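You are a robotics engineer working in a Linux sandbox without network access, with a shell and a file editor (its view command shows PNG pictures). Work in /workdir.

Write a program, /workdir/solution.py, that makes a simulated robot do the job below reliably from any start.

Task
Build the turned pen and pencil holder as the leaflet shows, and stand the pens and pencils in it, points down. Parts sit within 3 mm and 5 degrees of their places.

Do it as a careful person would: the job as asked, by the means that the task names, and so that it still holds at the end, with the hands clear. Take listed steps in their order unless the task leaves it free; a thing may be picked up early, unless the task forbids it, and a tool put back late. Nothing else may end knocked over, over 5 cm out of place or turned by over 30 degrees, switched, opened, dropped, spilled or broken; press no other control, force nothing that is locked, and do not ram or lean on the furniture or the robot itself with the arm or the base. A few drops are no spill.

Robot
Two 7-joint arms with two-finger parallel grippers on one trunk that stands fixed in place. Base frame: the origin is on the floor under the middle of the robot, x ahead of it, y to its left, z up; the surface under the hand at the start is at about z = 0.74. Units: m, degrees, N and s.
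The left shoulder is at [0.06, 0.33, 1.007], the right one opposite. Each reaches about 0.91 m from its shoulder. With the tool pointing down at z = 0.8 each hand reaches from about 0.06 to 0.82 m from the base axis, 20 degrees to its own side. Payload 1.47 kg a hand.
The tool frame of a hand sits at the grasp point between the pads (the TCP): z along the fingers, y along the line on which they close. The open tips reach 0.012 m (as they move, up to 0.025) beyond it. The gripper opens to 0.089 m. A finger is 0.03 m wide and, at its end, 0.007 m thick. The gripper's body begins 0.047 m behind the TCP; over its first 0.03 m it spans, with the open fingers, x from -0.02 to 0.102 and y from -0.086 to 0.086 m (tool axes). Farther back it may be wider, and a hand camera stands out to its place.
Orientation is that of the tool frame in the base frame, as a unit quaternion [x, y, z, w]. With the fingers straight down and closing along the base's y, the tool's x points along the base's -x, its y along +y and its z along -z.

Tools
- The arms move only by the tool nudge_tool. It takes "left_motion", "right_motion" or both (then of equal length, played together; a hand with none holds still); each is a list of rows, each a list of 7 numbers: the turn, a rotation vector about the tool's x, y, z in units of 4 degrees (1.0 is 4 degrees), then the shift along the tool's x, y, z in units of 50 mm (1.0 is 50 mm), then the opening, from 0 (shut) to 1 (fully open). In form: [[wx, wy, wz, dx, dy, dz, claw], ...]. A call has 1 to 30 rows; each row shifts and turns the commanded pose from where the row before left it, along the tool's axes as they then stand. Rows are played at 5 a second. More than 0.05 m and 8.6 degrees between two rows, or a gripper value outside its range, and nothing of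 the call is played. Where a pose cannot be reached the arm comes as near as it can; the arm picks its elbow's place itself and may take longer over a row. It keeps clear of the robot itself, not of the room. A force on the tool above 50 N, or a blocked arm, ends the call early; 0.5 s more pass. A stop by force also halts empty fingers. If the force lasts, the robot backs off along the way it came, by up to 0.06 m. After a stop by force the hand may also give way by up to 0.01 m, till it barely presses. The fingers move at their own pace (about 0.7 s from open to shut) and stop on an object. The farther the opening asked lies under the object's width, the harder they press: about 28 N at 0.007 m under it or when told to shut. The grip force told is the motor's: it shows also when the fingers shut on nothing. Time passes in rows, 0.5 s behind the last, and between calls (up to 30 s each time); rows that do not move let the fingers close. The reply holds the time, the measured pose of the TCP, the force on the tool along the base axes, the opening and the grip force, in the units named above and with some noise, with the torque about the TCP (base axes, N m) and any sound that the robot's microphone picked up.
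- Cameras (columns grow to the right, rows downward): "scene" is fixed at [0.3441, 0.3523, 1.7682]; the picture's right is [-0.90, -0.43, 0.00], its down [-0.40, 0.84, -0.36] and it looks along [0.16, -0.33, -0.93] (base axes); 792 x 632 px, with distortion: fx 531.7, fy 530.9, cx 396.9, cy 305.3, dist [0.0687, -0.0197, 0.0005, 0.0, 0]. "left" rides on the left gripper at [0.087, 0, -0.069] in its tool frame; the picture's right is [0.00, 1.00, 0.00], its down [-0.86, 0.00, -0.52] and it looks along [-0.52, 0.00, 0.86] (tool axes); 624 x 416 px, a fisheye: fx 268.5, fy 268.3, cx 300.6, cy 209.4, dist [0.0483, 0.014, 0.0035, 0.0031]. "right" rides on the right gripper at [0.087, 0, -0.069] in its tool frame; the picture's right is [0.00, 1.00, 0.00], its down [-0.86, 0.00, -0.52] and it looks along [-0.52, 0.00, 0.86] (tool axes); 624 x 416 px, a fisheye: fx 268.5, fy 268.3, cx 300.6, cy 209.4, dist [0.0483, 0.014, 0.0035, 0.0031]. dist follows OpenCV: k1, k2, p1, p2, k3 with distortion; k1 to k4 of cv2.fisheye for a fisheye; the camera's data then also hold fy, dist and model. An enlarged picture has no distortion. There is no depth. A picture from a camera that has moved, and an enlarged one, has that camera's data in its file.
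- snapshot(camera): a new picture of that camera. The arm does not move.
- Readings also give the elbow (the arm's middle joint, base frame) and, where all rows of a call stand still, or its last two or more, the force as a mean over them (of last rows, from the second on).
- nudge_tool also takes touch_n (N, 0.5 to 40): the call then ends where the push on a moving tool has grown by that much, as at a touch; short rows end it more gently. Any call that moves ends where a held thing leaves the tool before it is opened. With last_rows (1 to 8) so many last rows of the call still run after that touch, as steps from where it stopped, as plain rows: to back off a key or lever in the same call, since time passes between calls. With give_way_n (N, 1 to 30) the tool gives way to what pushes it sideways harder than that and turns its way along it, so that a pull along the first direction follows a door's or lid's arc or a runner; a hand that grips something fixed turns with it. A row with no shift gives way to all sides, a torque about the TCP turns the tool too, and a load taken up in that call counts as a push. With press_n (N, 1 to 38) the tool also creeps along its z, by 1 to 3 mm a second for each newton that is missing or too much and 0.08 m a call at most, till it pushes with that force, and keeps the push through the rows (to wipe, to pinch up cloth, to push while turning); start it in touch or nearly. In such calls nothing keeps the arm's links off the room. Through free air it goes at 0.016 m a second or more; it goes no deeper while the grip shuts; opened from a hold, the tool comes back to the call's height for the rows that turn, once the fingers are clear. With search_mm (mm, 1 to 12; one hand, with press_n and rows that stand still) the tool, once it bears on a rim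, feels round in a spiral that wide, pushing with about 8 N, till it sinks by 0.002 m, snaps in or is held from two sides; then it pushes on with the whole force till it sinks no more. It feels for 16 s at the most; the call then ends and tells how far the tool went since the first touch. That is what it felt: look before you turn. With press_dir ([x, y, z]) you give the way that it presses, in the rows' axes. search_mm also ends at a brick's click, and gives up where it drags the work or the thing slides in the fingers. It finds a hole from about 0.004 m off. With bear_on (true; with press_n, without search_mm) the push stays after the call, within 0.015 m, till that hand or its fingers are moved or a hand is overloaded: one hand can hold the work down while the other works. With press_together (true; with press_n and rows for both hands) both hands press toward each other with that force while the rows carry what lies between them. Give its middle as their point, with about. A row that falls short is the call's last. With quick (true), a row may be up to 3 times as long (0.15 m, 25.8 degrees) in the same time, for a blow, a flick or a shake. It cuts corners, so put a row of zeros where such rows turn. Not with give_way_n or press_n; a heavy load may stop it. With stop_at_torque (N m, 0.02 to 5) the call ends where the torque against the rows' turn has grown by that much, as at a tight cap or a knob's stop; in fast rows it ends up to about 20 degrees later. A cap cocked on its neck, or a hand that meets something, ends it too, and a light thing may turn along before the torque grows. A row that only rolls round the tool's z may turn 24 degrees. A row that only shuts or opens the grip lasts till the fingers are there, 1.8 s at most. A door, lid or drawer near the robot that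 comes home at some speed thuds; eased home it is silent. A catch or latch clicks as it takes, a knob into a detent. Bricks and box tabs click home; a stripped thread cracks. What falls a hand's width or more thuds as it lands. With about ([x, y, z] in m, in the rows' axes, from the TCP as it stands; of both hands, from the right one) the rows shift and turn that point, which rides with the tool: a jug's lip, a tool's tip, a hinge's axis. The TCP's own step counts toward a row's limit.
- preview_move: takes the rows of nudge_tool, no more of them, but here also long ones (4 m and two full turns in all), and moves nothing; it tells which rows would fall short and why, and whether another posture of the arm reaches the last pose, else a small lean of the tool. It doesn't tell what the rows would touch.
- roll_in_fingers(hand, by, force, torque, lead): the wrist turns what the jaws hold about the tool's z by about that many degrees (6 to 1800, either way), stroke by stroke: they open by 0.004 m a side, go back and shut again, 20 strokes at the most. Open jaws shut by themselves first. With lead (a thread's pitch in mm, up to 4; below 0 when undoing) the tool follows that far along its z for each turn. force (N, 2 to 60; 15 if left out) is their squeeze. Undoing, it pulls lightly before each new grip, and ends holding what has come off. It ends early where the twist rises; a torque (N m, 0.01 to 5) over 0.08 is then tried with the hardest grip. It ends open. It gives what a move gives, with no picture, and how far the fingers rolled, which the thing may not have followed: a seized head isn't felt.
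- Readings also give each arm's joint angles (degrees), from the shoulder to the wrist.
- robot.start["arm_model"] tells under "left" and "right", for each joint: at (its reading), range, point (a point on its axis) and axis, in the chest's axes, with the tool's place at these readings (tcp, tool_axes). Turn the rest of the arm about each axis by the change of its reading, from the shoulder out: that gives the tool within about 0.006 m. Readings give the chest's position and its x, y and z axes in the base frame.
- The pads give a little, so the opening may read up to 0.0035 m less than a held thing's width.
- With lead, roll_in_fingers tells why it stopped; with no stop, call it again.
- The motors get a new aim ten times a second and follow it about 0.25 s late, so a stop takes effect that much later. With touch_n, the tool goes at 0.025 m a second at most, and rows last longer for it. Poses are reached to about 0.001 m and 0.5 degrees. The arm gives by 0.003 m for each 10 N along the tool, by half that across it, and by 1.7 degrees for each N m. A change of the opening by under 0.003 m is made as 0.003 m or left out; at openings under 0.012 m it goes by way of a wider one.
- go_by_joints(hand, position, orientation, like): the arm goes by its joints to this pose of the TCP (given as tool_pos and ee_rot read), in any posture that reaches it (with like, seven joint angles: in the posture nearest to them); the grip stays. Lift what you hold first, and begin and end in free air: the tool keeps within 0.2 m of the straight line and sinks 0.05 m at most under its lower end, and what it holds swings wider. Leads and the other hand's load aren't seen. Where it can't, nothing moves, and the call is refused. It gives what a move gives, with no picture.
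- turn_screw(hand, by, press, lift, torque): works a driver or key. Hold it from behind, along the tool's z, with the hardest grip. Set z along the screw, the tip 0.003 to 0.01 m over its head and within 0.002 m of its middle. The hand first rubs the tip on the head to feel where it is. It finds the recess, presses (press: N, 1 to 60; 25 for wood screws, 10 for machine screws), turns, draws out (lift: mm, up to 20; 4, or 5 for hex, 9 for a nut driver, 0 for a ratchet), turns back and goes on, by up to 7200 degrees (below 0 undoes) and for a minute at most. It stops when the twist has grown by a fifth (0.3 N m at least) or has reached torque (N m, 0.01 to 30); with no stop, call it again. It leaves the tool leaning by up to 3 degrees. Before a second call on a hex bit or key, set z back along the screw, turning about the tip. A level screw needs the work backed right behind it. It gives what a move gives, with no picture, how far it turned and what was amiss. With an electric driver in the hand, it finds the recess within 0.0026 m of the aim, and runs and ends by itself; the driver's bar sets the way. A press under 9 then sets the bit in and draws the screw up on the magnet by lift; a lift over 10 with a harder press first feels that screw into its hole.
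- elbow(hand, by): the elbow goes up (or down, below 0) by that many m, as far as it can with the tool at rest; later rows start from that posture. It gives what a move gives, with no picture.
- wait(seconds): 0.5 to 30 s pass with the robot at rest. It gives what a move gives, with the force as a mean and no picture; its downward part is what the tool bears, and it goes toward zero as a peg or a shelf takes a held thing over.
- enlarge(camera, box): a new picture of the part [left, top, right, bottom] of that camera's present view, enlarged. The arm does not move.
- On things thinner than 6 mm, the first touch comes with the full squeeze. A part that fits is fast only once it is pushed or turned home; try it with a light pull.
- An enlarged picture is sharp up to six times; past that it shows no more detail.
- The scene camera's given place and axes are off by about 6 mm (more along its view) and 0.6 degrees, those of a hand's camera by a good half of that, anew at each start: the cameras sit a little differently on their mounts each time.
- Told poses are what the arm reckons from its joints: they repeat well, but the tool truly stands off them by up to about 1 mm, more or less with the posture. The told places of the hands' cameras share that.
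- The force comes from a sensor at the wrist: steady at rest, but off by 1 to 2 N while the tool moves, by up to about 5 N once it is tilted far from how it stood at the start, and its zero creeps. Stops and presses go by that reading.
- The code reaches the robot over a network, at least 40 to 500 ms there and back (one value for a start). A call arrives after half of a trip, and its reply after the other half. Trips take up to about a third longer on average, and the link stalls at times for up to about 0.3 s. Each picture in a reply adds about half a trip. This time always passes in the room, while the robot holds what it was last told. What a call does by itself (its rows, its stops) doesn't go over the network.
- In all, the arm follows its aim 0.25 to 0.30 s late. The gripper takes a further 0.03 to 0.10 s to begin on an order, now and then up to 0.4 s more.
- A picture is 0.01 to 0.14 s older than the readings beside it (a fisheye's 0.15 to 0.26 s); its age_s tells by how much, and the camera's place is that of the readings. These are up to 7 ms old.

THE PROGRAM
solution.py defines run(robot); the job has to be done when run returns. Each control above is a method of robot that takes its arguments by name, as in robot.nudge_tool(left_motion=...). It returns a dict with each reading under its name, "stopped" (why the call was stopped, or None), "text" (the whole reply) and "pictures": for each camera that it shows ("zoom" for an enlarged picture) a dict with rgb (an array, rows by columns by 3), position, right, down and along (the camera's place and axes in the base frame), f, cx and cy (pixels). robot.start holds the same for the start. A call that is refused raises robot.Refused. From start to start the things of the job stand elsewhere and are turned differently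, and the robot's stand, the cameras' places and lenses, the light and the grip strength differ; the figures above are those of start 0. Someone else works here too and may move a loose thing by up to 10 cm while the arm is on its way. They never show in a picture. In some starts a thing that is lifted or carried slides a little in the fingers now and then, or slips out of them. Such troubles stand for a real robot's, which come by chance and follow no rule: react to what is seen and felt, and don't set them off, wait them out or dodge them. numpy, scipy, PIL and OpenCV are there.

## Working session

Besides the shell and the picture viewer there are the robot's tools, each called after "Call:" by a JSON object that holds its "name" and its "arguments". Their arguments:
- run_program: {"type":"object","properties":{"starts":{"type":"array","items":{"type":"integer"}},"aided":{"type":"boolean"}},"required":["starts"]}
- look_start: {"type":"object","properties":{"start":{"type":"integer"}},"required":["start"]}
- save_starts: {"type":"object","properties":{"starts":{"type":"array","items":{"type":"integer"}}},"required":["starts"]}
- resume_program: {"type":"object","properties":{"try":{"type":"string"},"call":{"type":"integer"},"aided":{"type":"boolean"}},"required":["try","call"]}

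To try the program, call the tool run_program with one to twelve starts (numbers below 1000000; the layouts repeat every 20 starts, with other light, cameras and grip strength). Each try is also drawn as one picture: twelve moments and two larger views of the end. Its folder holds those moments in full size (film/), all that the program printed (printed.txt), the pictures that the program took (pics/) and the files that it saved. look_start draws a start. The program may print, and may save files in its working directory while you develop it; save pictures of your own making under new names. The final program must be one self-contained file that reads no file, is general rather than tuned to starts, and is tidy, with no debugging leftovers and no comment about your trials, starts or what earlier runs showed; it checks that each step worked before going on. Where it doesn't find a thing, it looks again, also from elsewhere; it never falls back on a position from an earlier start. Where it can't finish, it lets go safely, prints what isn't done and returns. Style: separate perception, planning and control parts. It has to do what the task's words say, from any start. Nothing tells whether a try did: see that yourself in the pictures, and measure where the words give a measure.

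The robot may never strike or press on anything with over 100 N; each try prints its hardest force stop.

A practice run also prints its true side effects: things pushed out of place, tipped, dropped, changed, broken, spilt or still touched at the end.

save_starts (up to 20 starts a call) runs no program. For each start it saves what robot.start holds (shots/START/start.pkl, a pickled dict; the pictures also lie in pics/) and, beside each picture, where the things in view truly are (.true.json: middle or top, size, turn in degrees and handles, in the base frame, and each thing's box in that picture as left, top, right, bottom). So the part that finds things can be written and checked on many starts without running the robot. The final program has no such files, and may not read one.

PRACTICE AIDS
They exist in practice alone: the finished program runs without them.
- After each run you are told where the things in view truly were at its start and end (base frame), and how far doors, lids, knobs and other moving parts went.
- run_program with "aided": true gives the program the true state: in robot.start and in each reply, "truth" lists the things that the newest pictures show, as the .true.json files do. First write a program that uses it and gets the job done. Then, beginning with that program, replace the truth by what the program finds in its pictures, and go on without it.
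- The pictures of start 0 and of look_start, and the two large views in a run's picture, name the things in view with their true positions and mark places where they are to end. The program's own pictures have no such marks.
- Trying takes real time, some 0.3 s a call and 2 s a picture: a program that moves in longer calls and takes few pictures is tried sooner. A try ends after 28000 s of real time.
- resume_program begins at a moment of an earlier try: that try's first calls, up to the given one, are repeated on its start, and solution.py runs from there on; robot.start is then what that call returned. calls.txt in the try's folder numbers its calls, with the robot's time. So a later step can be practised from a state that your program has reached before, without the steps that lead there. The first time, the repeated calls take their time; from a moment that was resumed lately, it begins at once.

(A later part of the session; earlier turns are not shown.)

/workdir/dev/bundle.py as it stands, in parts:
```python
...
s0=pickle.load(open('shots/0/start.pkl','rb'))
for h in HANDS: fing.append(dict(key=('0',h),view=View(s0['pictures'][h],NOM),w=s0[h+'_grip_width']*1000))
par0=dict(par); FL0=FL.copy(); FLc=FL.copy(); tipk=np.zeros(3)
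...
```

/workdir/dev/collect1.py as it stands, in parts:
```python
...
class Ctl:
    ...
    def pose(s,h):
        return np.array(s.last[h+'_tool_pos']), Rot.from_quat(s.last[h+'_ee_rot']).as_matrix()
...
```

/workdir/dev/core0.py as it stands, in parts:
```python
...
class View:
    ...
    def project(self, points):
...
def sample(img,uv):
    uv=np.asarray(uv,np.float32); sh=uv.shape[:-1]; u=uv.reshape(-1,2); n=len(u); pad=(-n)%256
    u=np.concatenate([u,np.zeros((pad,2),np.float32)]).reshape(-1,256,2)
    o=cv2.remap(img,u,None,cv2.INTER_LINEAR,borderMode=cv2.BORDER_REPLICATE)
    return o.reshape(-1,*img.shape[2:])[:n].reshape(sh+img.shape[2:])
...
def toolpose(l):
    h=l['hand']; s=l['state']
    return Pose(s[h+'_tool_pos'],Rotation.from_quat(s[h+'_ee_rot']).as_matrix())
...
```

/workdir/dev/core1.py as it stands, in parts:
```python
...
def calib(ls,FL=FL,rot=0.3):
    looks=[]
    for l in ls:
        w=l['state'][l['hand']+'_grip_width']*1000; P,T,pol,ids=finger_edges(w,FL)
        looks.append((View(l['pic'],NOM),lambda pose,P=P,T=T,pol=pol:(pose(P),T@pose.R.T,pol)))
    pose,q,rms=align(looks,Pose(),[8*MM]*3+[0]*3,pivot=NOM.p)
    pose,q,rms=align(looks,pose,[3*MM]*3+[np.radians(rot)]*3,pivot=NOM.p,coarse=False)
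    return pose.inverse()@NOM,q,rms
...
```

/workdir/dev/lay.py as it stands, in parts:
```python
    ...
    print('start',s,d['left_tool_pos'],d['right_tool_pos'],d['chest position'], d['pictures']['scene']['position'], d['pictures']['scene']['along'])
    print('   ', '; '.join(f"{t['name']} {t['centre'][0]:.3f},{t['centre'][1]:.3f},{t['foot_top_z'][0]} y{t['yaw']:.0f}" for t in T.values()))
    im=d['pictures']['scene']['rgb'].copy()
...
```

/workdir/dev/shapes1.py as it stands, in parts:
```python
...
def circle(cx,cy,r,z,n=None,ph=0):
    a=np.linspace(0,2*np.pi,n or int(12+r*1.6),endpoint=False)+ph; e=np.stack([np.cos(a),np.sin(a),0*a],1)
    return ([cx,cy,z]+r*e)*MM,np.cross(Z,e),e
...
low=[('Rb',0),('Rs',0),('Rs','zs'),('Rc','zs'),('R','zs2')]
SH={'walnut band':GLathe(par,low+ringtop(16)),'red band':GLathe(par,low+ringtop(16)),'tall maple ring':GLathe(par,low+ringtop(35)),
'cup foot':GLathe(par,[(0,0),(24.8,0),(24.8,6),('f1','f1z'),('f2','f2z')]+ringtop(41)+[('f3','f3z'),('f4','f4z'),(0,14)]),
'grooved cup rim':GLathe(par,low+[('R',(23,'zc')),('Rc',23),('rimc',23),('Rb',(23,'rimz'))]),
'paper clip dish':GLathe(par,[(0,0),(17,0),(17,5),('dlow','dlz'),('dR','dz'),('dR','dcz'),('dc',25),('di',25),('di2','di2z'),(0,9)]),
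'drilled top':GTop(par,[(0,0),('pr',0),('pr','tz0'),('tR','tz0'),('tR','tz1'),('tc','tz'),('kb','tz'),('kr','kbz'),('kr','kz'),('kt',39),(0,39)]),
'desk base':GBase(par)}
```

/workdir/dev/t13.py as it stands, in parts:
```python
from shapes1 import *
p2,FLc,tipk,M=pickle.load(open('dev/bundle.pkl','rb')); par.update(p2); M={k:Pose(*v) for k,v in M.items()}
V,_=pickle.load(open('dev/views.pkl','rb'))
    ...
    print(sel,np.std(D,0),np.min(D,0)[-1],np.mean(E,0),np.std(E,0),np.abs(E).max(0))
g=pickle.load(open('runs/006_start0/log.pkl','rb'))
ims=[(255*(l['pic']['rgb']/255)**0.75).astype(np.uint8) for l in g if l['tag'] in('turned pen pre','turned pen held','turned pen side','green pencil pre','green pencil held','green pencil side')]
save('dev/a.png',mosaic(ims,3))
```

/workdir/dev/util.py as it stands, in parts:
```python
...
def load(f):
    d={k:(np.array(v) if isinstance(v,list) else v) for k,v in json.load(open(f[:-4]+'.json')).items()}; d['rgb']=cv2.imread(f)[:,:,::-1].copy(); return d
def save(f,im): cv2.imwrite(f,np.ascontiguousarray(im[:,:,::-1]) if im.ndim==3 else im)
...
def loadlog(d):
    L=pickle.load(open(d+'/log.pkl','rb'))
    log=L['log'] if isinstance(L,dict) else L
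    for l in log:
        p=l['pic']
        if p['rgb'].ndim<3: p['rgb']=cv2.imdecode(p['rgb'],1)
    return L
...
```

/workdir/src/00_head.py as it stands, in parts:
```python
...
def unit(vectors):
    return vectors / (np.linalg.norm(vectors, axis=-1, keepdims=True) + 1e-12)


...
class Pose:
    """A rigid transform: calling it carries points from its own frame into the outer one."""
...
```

View /workdir/dev/a.png

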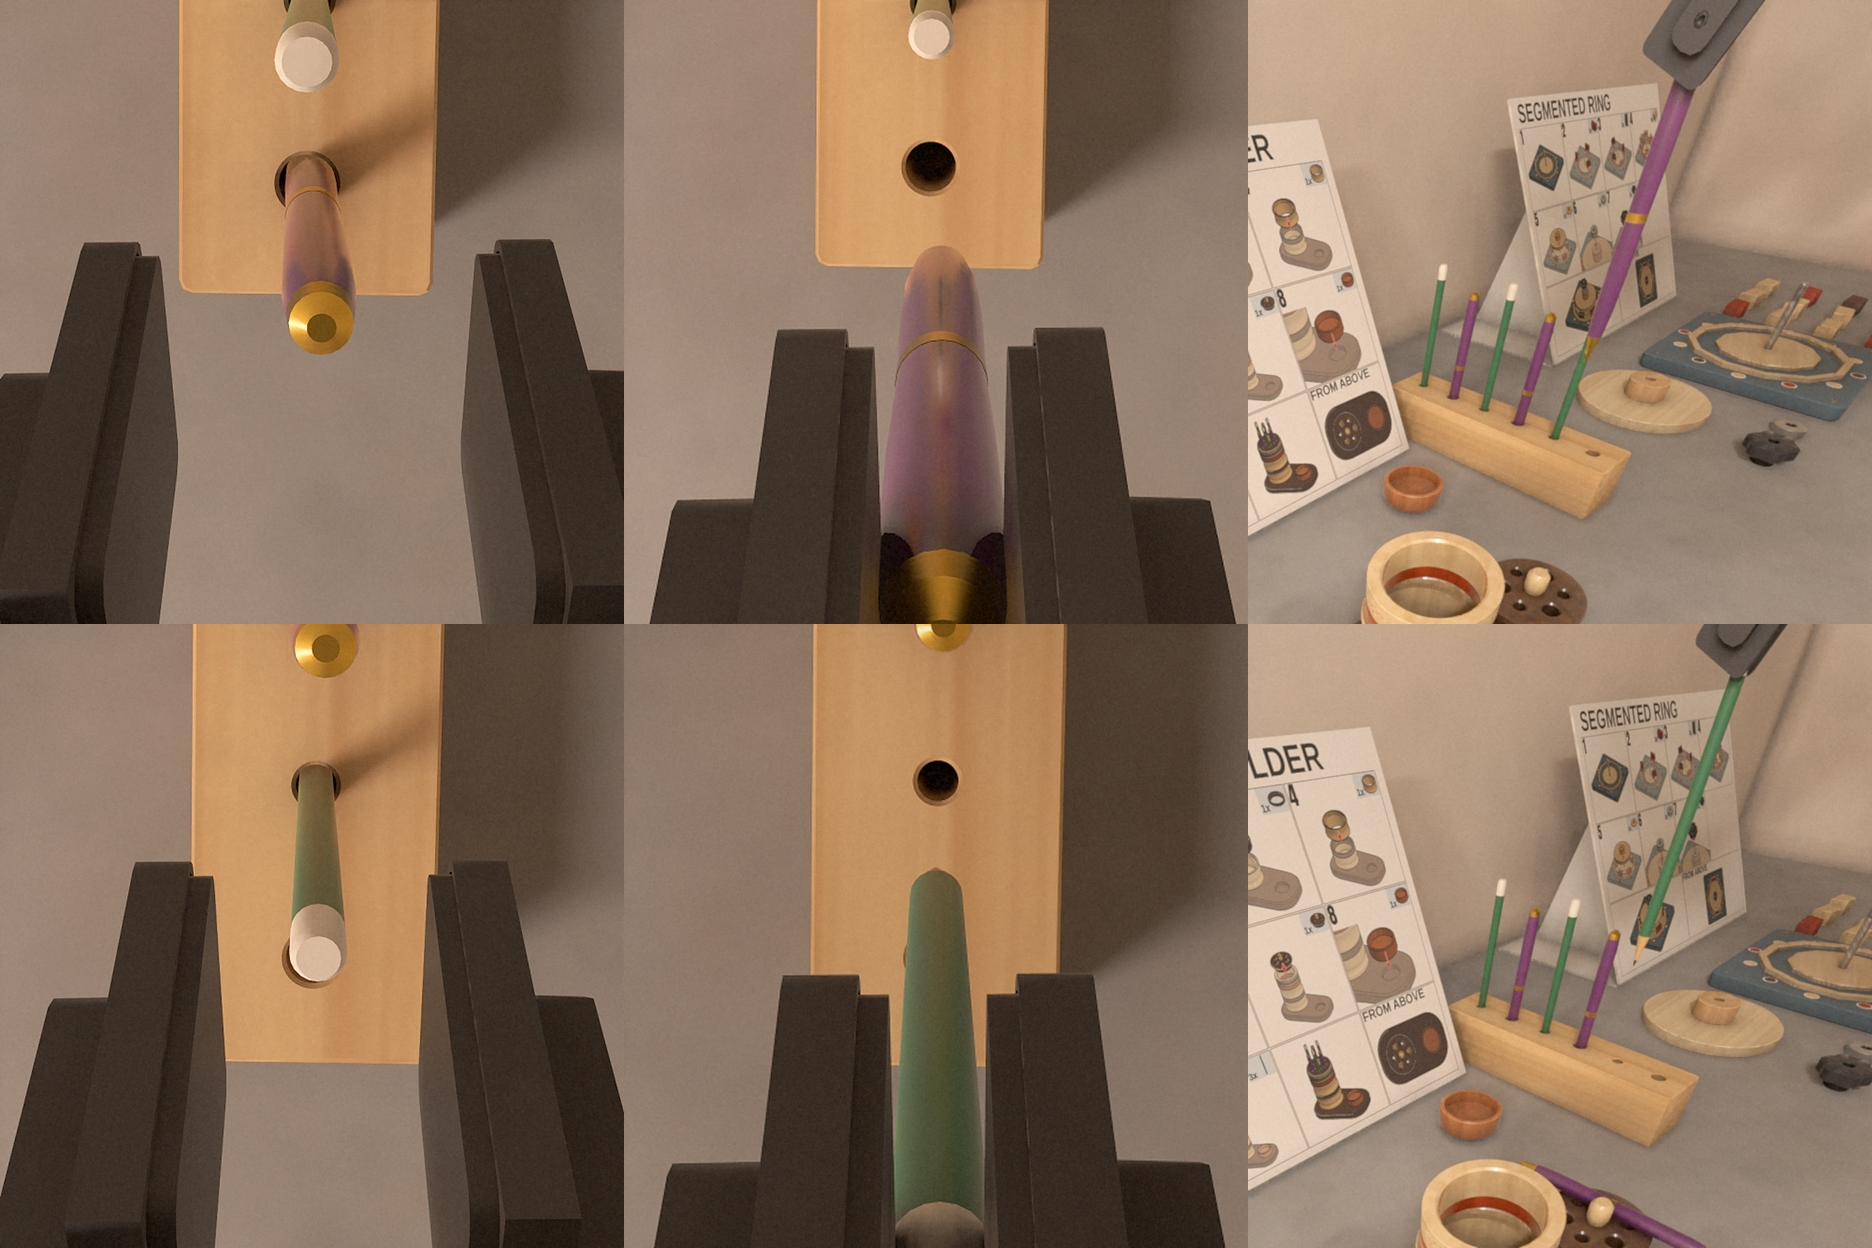

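```bash
cd /workdir && cat > dev/t14.py <<'EOF'
from shapes1 import *
p2,FLc,tipk,M=pickle.load(open('dev/bundle.pkl','rb')); M={k:Pose(*v) for k,v in M.items()}
g=pickle.load(open('runs/006_start0/log.pkl','rb')); ims=[]
for l in g:
    if l['tag'] in('turned pen side','green pencil side'):
        v=View(l['pic'],toolpose(l)@M['0',l['hand']]); 
        for t in l['truth']:
            if t['name']==l['tag'][:-5] and t['foot_top_z'][0]>0.78 or (t['name']=='turned pen' and abs(t['centre'][0]-.702)<.01) or (t['name']=='green pencil' and abs(t['centre'][0]-.742)<.01):
                c=np.array(t['centre']); print(t); s=unit(np.cross(Z,c-v.pose.p)); zz,ss=np.meshgrid(np.arange(-5,170,.1),np.arange(-10,10,.1))
                P=np.r_[c[:2],t['foot_top_z'][0]]+(zz[...,None]*Z+ss[...,None]*s)*MM
                im=(255*(sample(v.rgb,v.project(P))/255)**.75).astype(np.uint8)
                for z in range(0,170,10): cv2.line(im,((z+5)*10,0),((z+5)*10,25),(0,0,255)); cv2.putText(im,str(z),((z+5)*10+2,12),0,.45,(0,0,0))
                ims.append(im)
save('dev/a.png',np.vstack(ims))
EOF
python3 dev/t14.py
```

```text
{'name': 'turned pen', 'centre': [0.608, -0.116, 0.987], 'size': [0.011, 0.011, 0.145], 'yaw': 104.0, 'tilt': 0, 'foot_top_z': [0.914, 1.059]}
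{'name': 'turned pen', 'centre': [0.702, -0.257, 0.819], 'size': [0.011, 0.011, 0.145], 'yaw': 89.0, 'tilt': 1, 'foot_top_z': [0.746, 0.891]}
{'name': 'green pencil', 'centre': [0.742, -0.256, 0.826], 'size': [0.008, 0.008, 0.16], 'yaw': 89.0, 'tilt': 1, 'foot_top_z': [0.746, 0.906]}
{'name': 'green pencil', 'centre': [0.645, -0.183, 0.976], 'size': [0.008, 0.008, 0.16], 'yaw': 97.0, 'tilt': 2, 'foot_top_z': [0.896, 1.056]}
{'name': 'turned pen', 'centre': [0.702, -0.257, 0.819], 'size': [0.011, 0.011, 0.145], 'yaw': 89.0, 'tilt': 1, 'foot_top_z': [0.746, 0.891]}
{'name': 'green pencil', 'centre': [0.742, -0.256, 0.826], 'size': [0.008, 0.008, 0.16], 'yaw': 89.0, 'tilt': 1, 'foot_top_z': [0.746, 0.906]}
```

View /workdir/dev/a.png

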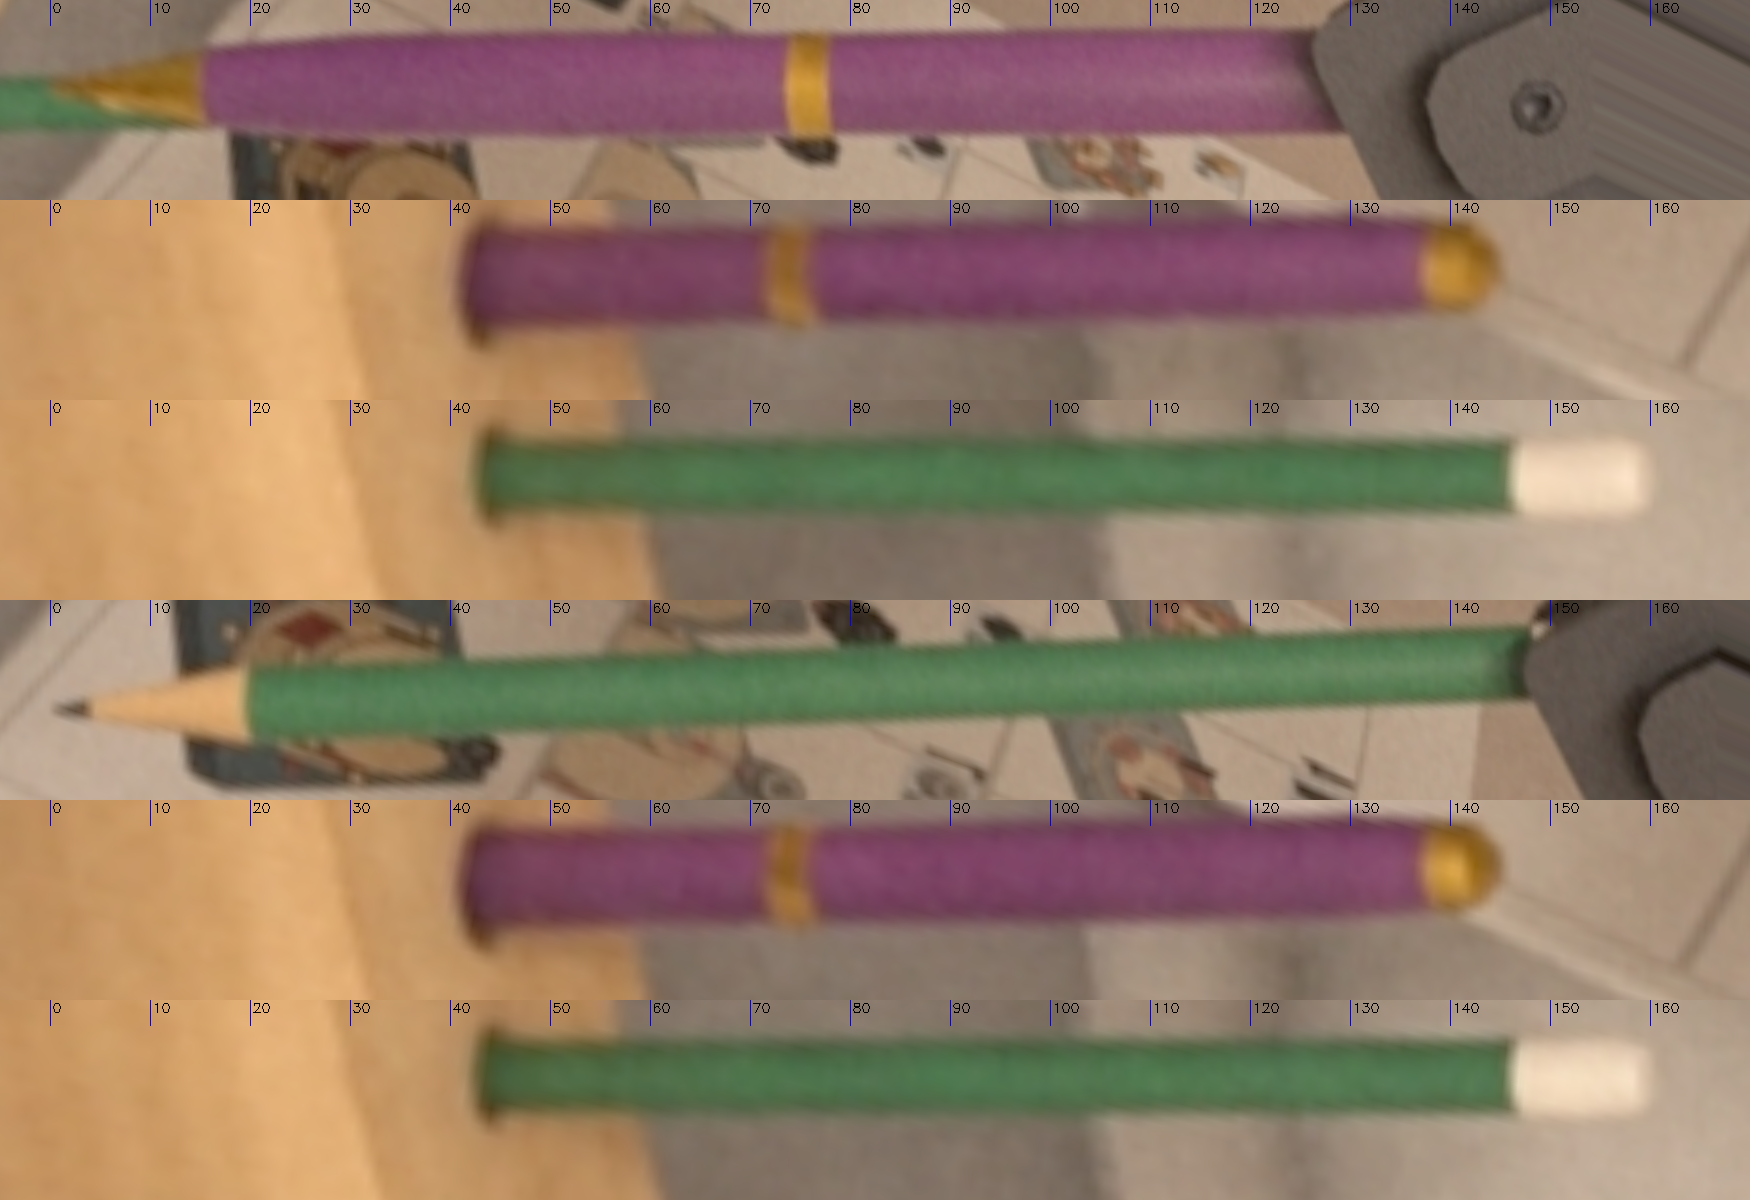

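```bash
cd /workdir && cat > dev/t15.py <<'EOF'
from shapes1 import *
p2,FLc,tipk,M=pickle.load(open('dev/bundle.pkl','rb')); M={k:Pose(*v) for k,v in M.items()}
views=[]
for r in RUNS:
    L=loadlog(r)
    for l in L['log']:
        if l['tag']=='survey': views.append((View(l['pic'],toolpose(l)@M[r,l['hand']]),l['truth']))
for k in range(20):
    s=pickle.load(open(f'shots/{k}/start.pkl','rb'))
    for h in HANDS:
        l=dict(hand=h,state=s,pic=s['pictures'][h]); m,q,rms=calib([l],FLc)
        views.append((View(l['pic'],toolpose(l)@m),json.load(open(glob.glob(f'shots/{k}/pics/*{h}.true.json')[0]))['things']))
def feat(c): l=np.log(c+8); return np.stack([l[...,0]-l[...,1],l[...,2]-l[...,1],l.mean(-1)],-1)
S={}; tabs=[]
RAD={'cup foot':(38,41),'walnut band':(38,16),'tall maple ring':(38,35),'red band':(38,16),'grooved cup rim':(36,23),'drilled top':(32,22),'paper clip dish':(25.7,25),'desk base':(42,20)}
for v,T in views:
    g=np.stack(np.meshgrid(np.arange(.35,.8,.01),np.arange(-.3,.45,.01),[.74]),-1).reshape(-1,3); u=v.project(g); ok=((u>20)&(u<v.size-20)).all(1); c=sample(v.rgb,u[ok]); c=c[c.min(1)>40]
    tab=np.median(c,0); tabs.append(tab)
    for t in T:
        c=np.array(t['centre'])
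        if t['name'] in RAD: r,z=RAD[t['name']]; P=circle(0,0,r,z,24)[0]+[c[0],c[1],.74]
        elif 'pen' in t['name']: P=c+np.linspace(.01,.055,10)[:,None]*Z
        else: continue
        u=v.project(P); d=unit(c-v.pose.p)
        if ((u>10)&(u<v.size-10)).all() and -d[2]>.6 and np.linalg.norm(u.mean(0)-v.centre)<260: S.setdefault(t['name'],[]).append(np.median(feat(sample(v.rgb,u))-feat(tab),0))
    S.setdefault('table',[]).extend((feat(sample(v.rgb,v.project(g[ok])))-feat(tab))[::100])
print(np.percentile(tabs,[0,10,50,90,100],axis=0),np.percentile(feat(np.array(tabs)),[0,10,50,90,100],axis=0))
im=np.full((900,1500,3),255,np.uint8); cols=dict(zip(S,[(255,0,0),(0,160,0),(0,0,255),(200,160,0),(200,0,200),(0,170,170),(0,0,0),(255,120,0),(120,60,0),(120,120,255),(150,150,150)]))
for i,(n,s) in enumerate(S.items()):
    s=np.array(s); print(n,len(s),np.percentile(s,[5,50,95],axis=0).T.round(2).tolist()); cv2.putText(im,n,(10,20+18*i),0,.6,cols[n])
    for a,b,c in s: cv2.circle(im,(int(350+a*350),int(450-b*500)),2,cols[n],-1); cv2.circle(im,(int(1100+a*350),int(250-c*350)),2,cols[n],-1)
save('dev/a.png',im)
pickle.dump([(dict(rgb=v.rgb.astype(np.uint8),f=v.focal[0],fy=v.focal[1],cx=v.centre[0],cy=v.centre[1],dist=v.dist,model='fisheye'),v.pose.p,v.pose.R,T) for v,T in views],open('dev/sviews.pkl','wb'))
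EOF
python3 dev/t15.py
```

```text
[[ 91.8828  78.1172  67.2012]
 [104.9219  88.4096  75.6675]
 [121.9214 102.2263  90.4961]
 [144.2631 121.1461 104.2167]
 [167.0254 137.5508 119.7344]] [[ 0.0467 -0.2217  4.4681]
 [ 0.1258 -0.1658  4.5712]
 [ 0.1605 -0.14    4.7157]
 [ 0.1956 -0.1016  4.8699]
 [ 0.2207 -0.0714  4.9985]]
desk base 82 [[0.18, 0.22, 0.25], [-0.2, -0.16, -0.11], [-0.72, -0.6, -0.45]]
cup foot 69 [[0.04, 0.08, 0.1], [-0.22, -0.19, -0.15], [0.07, 0.23, 0.4]]
walnut band 52 [[0.01, 0.14, 0.18], [-0.12, -0.08, 0.01], [-0.67, -0.51, -0.24]]
tall maple ring 69 [[0.04, 0.09, 0.11], [-0.22, -0.19, -0.1], [0.04, 0.22, 0.35]]
red band 62 [[0.21, 0.54, 0.67], [-0.17, -0.1, -0.01], [-0.66, -0.35, -0.13]]
grooved cup rim 71 [[0.06, 0.09, 0.12], [-0.26, -0.21, -0.15], [0.07, 0.27, 0.39]]
table 2941 [[-0.04, -0.01, 0.23], [-0.31, 0.01, 0.05], [-0.89, -0.02, 0.21]]
drilled top 66 [[0.09, 0.2, 0.24], [-0.18, -0.14, -0.04], [-0.92, -0.63, -0.5]]
paper clip dish 64 [[0.24, 0.33, 0.35], [-0.28, -0.23, -0.13], [-0.55, -0.3, -0.05]]
turned pen 143 [[0.05, 0.46, 0.53], [-0.07, 0.43, 0.56], [-0.93, -0.66, -0.38]]
green pencil 125 [[-0.54, -0.39, 0.02], [-0.44, -0.34, -0.22], [-1.07, -0.78, -0.49]]
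```

View /workdir/dev/a.png

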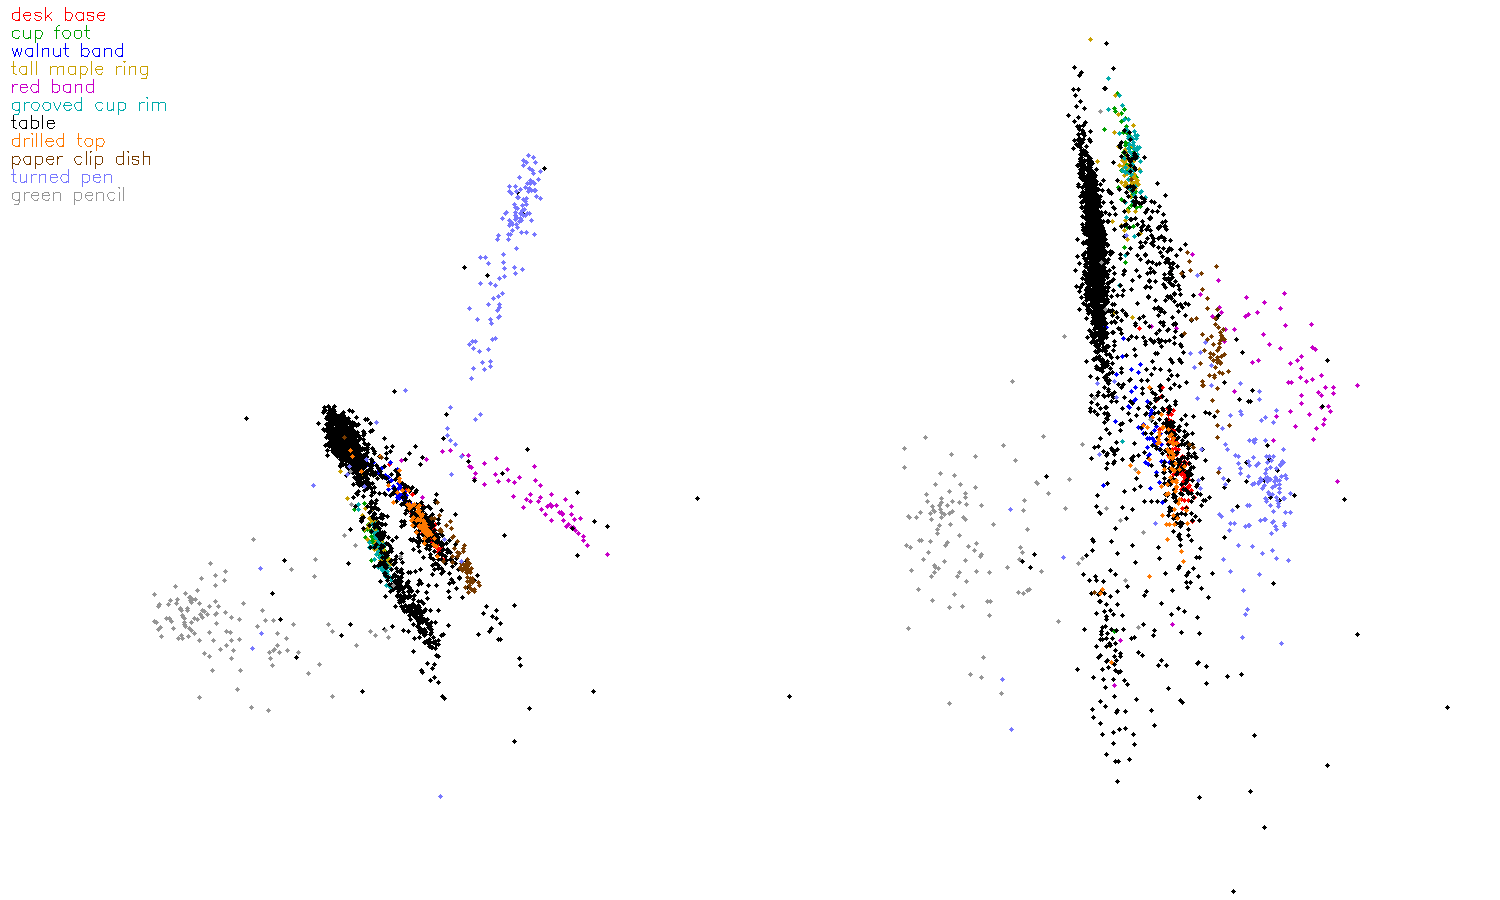

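```bash
cd /workdir && cat > dev/t16.py <<'EOF'
from shapes1 import *
names={}
for k in range(20):
    T={}
    for f in glob.glob(f'shots/{k}/pics/*true.json'):
        for t in json.load(open(f))['things']: T[t['name'],tuple(t['centre'])]=t
    for (n,c),t in T.items(): names.setdefault(n,[]).append((k,t))
    pens=np.array(sorted([t['centre'][:2] for t in T.values() if t['name'] in('turned pen','green pencil')]))
    g=lambda n:[(t['centre'][:2],t['yaw']) for t in T.values() if t['name']==n][0] if any(t['name']==n for t in T.values()) else None
    print(k,len(pens),pens[0],pens[-1],'base',g('desk base'),'top',g('drilled top')[0],'dish',g('paper clip dish')[0])
print({n:len(v) for n,v in names.items()})
for r in RUNS:
    L=loadlog(r); T={(t['name'],tuple(t['centre'])):t for l in L['log'] for t in l['truth']}
    print(r[-2:],[(n,c,t['yaw'],t['size']) for (n,c),t in T.items() if n not in SH and 'pen' not in n and n not in('star knob','steel collar')])
EOF
python3 dev/t16.py; grep -rh -i "leaflet\|drying" runs/*/*.txt | head -5
```

```text
0 6 [ 0.623 -0.256] [ 0.821 -0.259] base ([0.594, -0.001], -93.0) top [0.504, -0.203] dish [0.733, -0.133]
1 6 [ 0.563 -0.251] [ 0.736 -0.154] base ([0.578, 0.05], -88.0) top [0.457, -0.18] dish [0.407, 0.106]
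2 6 [ 0.556 -0.208] [ 0.755 -0.203] base ([0.548, 0.022], -178.0) top [0.742, -0.101] dish [0.701, -0.298]
3 6 [ 0.584 -0.305] [ 0.781 -0.277] base ([0.648, -0.031], -87.0) top [0.449, -0.311] dish [0.574, -0.194]
4 6 [ 0.624 -0.294] [ 0.81  -0.364] base ([0.649, -0.137], -11.0) top [0.438, -0.056] dish [0.404, -0.208]
5 6 [ 0.493 -0.365] [ 0.692 -0.365] base ([0.498, -0.093], -172.0) top [0.639, -0.269] dish [0.795, -0.43]
6 6 [ 0.485 -0.178] [ 0.684 -0.183] base ([0.663, 0.146], -7.0) top [0.694, -0.062] dish [0.381, 0.026]
7 6 [ 0.553 -0.159] [ 0.732 -0.244] base ([0.57, 0.1], -90.0) top [0.701, -0.049] dish [0.345, 0.084]
8 6 [ 0.619 -0.418] [ 0.804 -0.346] base ([0.598, -0.142], -85.0) top [0.457, -0.275] dish [0.737, -0.236]
9 6 [ 0.58  -0.158] [ 0.778 -0.162] base ([0.49, 0.045], 169.0) top [0.725, -0.045] dish [0.487, -0.154]
10 6 [ 0.522 -0.342] [ 0.72  -0.349] base ([0.561, -0.06], -89.0) top [0.686, -0.24] dish [0.679, 0.017]
11 6 [ 0.549 -0.197] [ 0.747 -0.211] base ([0.534, 0.088], 176.0) top [0.316, -0.073] dish [0.732, -0.038]
12 6 [ 0.528 -0.266] [ 0.726 -0.249] base ([0.489, 0.002], -8.0) top [0.69, -0.093] dish [0.404, -0.158]
13 6 [ 0.49  -0.105] [ 0.688 -0.121] base ([0.576, 0.07], -51.0) top [0.678, -0.274] dish [0.797, -0.078]
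14 6 [ 0.565 -0.172] [ 0.751 -0.102] base ([0.62, 0.15], -90.0) top [0.764, 0.025] dish [0.889, -0.079]
15 6 [ 0.526 -0.292] [ 0.722 -0.259] base ([0.606, -0.019], -87.0) top [0.731, -0.142] dish [0.737, -0.014]
16 6 [ 0.455 -0.179] [ 0.652 -0.206] base ([0.6, 0.114], -10.0) top [0.758, -0.074] dish [0.762, -0.21]
17 6 [ 0.542 -0.231] [ 0.74  -0.237] base ([0.421, -0.099], 166.0) top [0.708, -0.133] dish [0.418, -0.243]
18 6 [ 0.517 -0.258] [ 0.714 -0.232] base ([0.459, -0.062], -68.0) top [0.817, -0.309] dish [0.424, -0.258]
19 6 [ 0.466 -0.106] [ 0.661 -0.141] base ([0.517, 0.138], -37.0) top [0.741, -0.298] dish [0.399, -0.246]
{'desk base': 20, 'cup foot': 20, 'walnut band': 20, 'tall maple ring': 20, 'red band': 20, 'grooved cup rim': 20, 'drilled top': 20, 'paper clip dish': 20, 'turned pen': 60, 'green pencil': 60, 'star knob': 16, 'drying block': 12, 'steel collar': 5, 'padauk segment': 3}
20 [('drying block', (0.723, -0.257, 0.765), -91.0, [0.056, 0.25, 0.05])]
21 [('drying block', (0.65, -0.202, 0.765), -61.0, [0.056, 0.25, 0.05])]
22 [('drying block', (0.656, -0.205, 0.765), -89.0, [0.056, 0.25, 0.05])]
23 [('drying block', (0.683, -0.29, 0.765), -82.0, [0.056, 0.25, 0.05])]
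24 [('drying block', (0.718, -0.329, 0.765), -111.0, [0.056, 0.25, 0.05])]
25 [('drying block', (0.593, -0.364, 0.765), -90.0, [0.056, 0.25, 0.05])]
26 [('drying block', (0.585, -0.18, 0.765), -92.0, [0.056, 0.25, 0.05])]
28 [('drying block', (0.712, -0.381, 0.765), -69.0, [0.056, 0.25, 0.05])]
30 [('drying block', (0.622, -0.345, 0.765), -93.0, [0.056, 0.25, 0.05])]
33 [('drying block', (0.59, -0.113, 0.765), -95.0, [0.056, 0.25, 0.05])]
38 [('drying block', (0.616, -0.244, 0.765), -83.0, [0.056, 0.25, 0.05])]
39 [('drying block', (0.564, -0.123, 0.765), -100.0, [0.056, 0.25, 0.05])]
```

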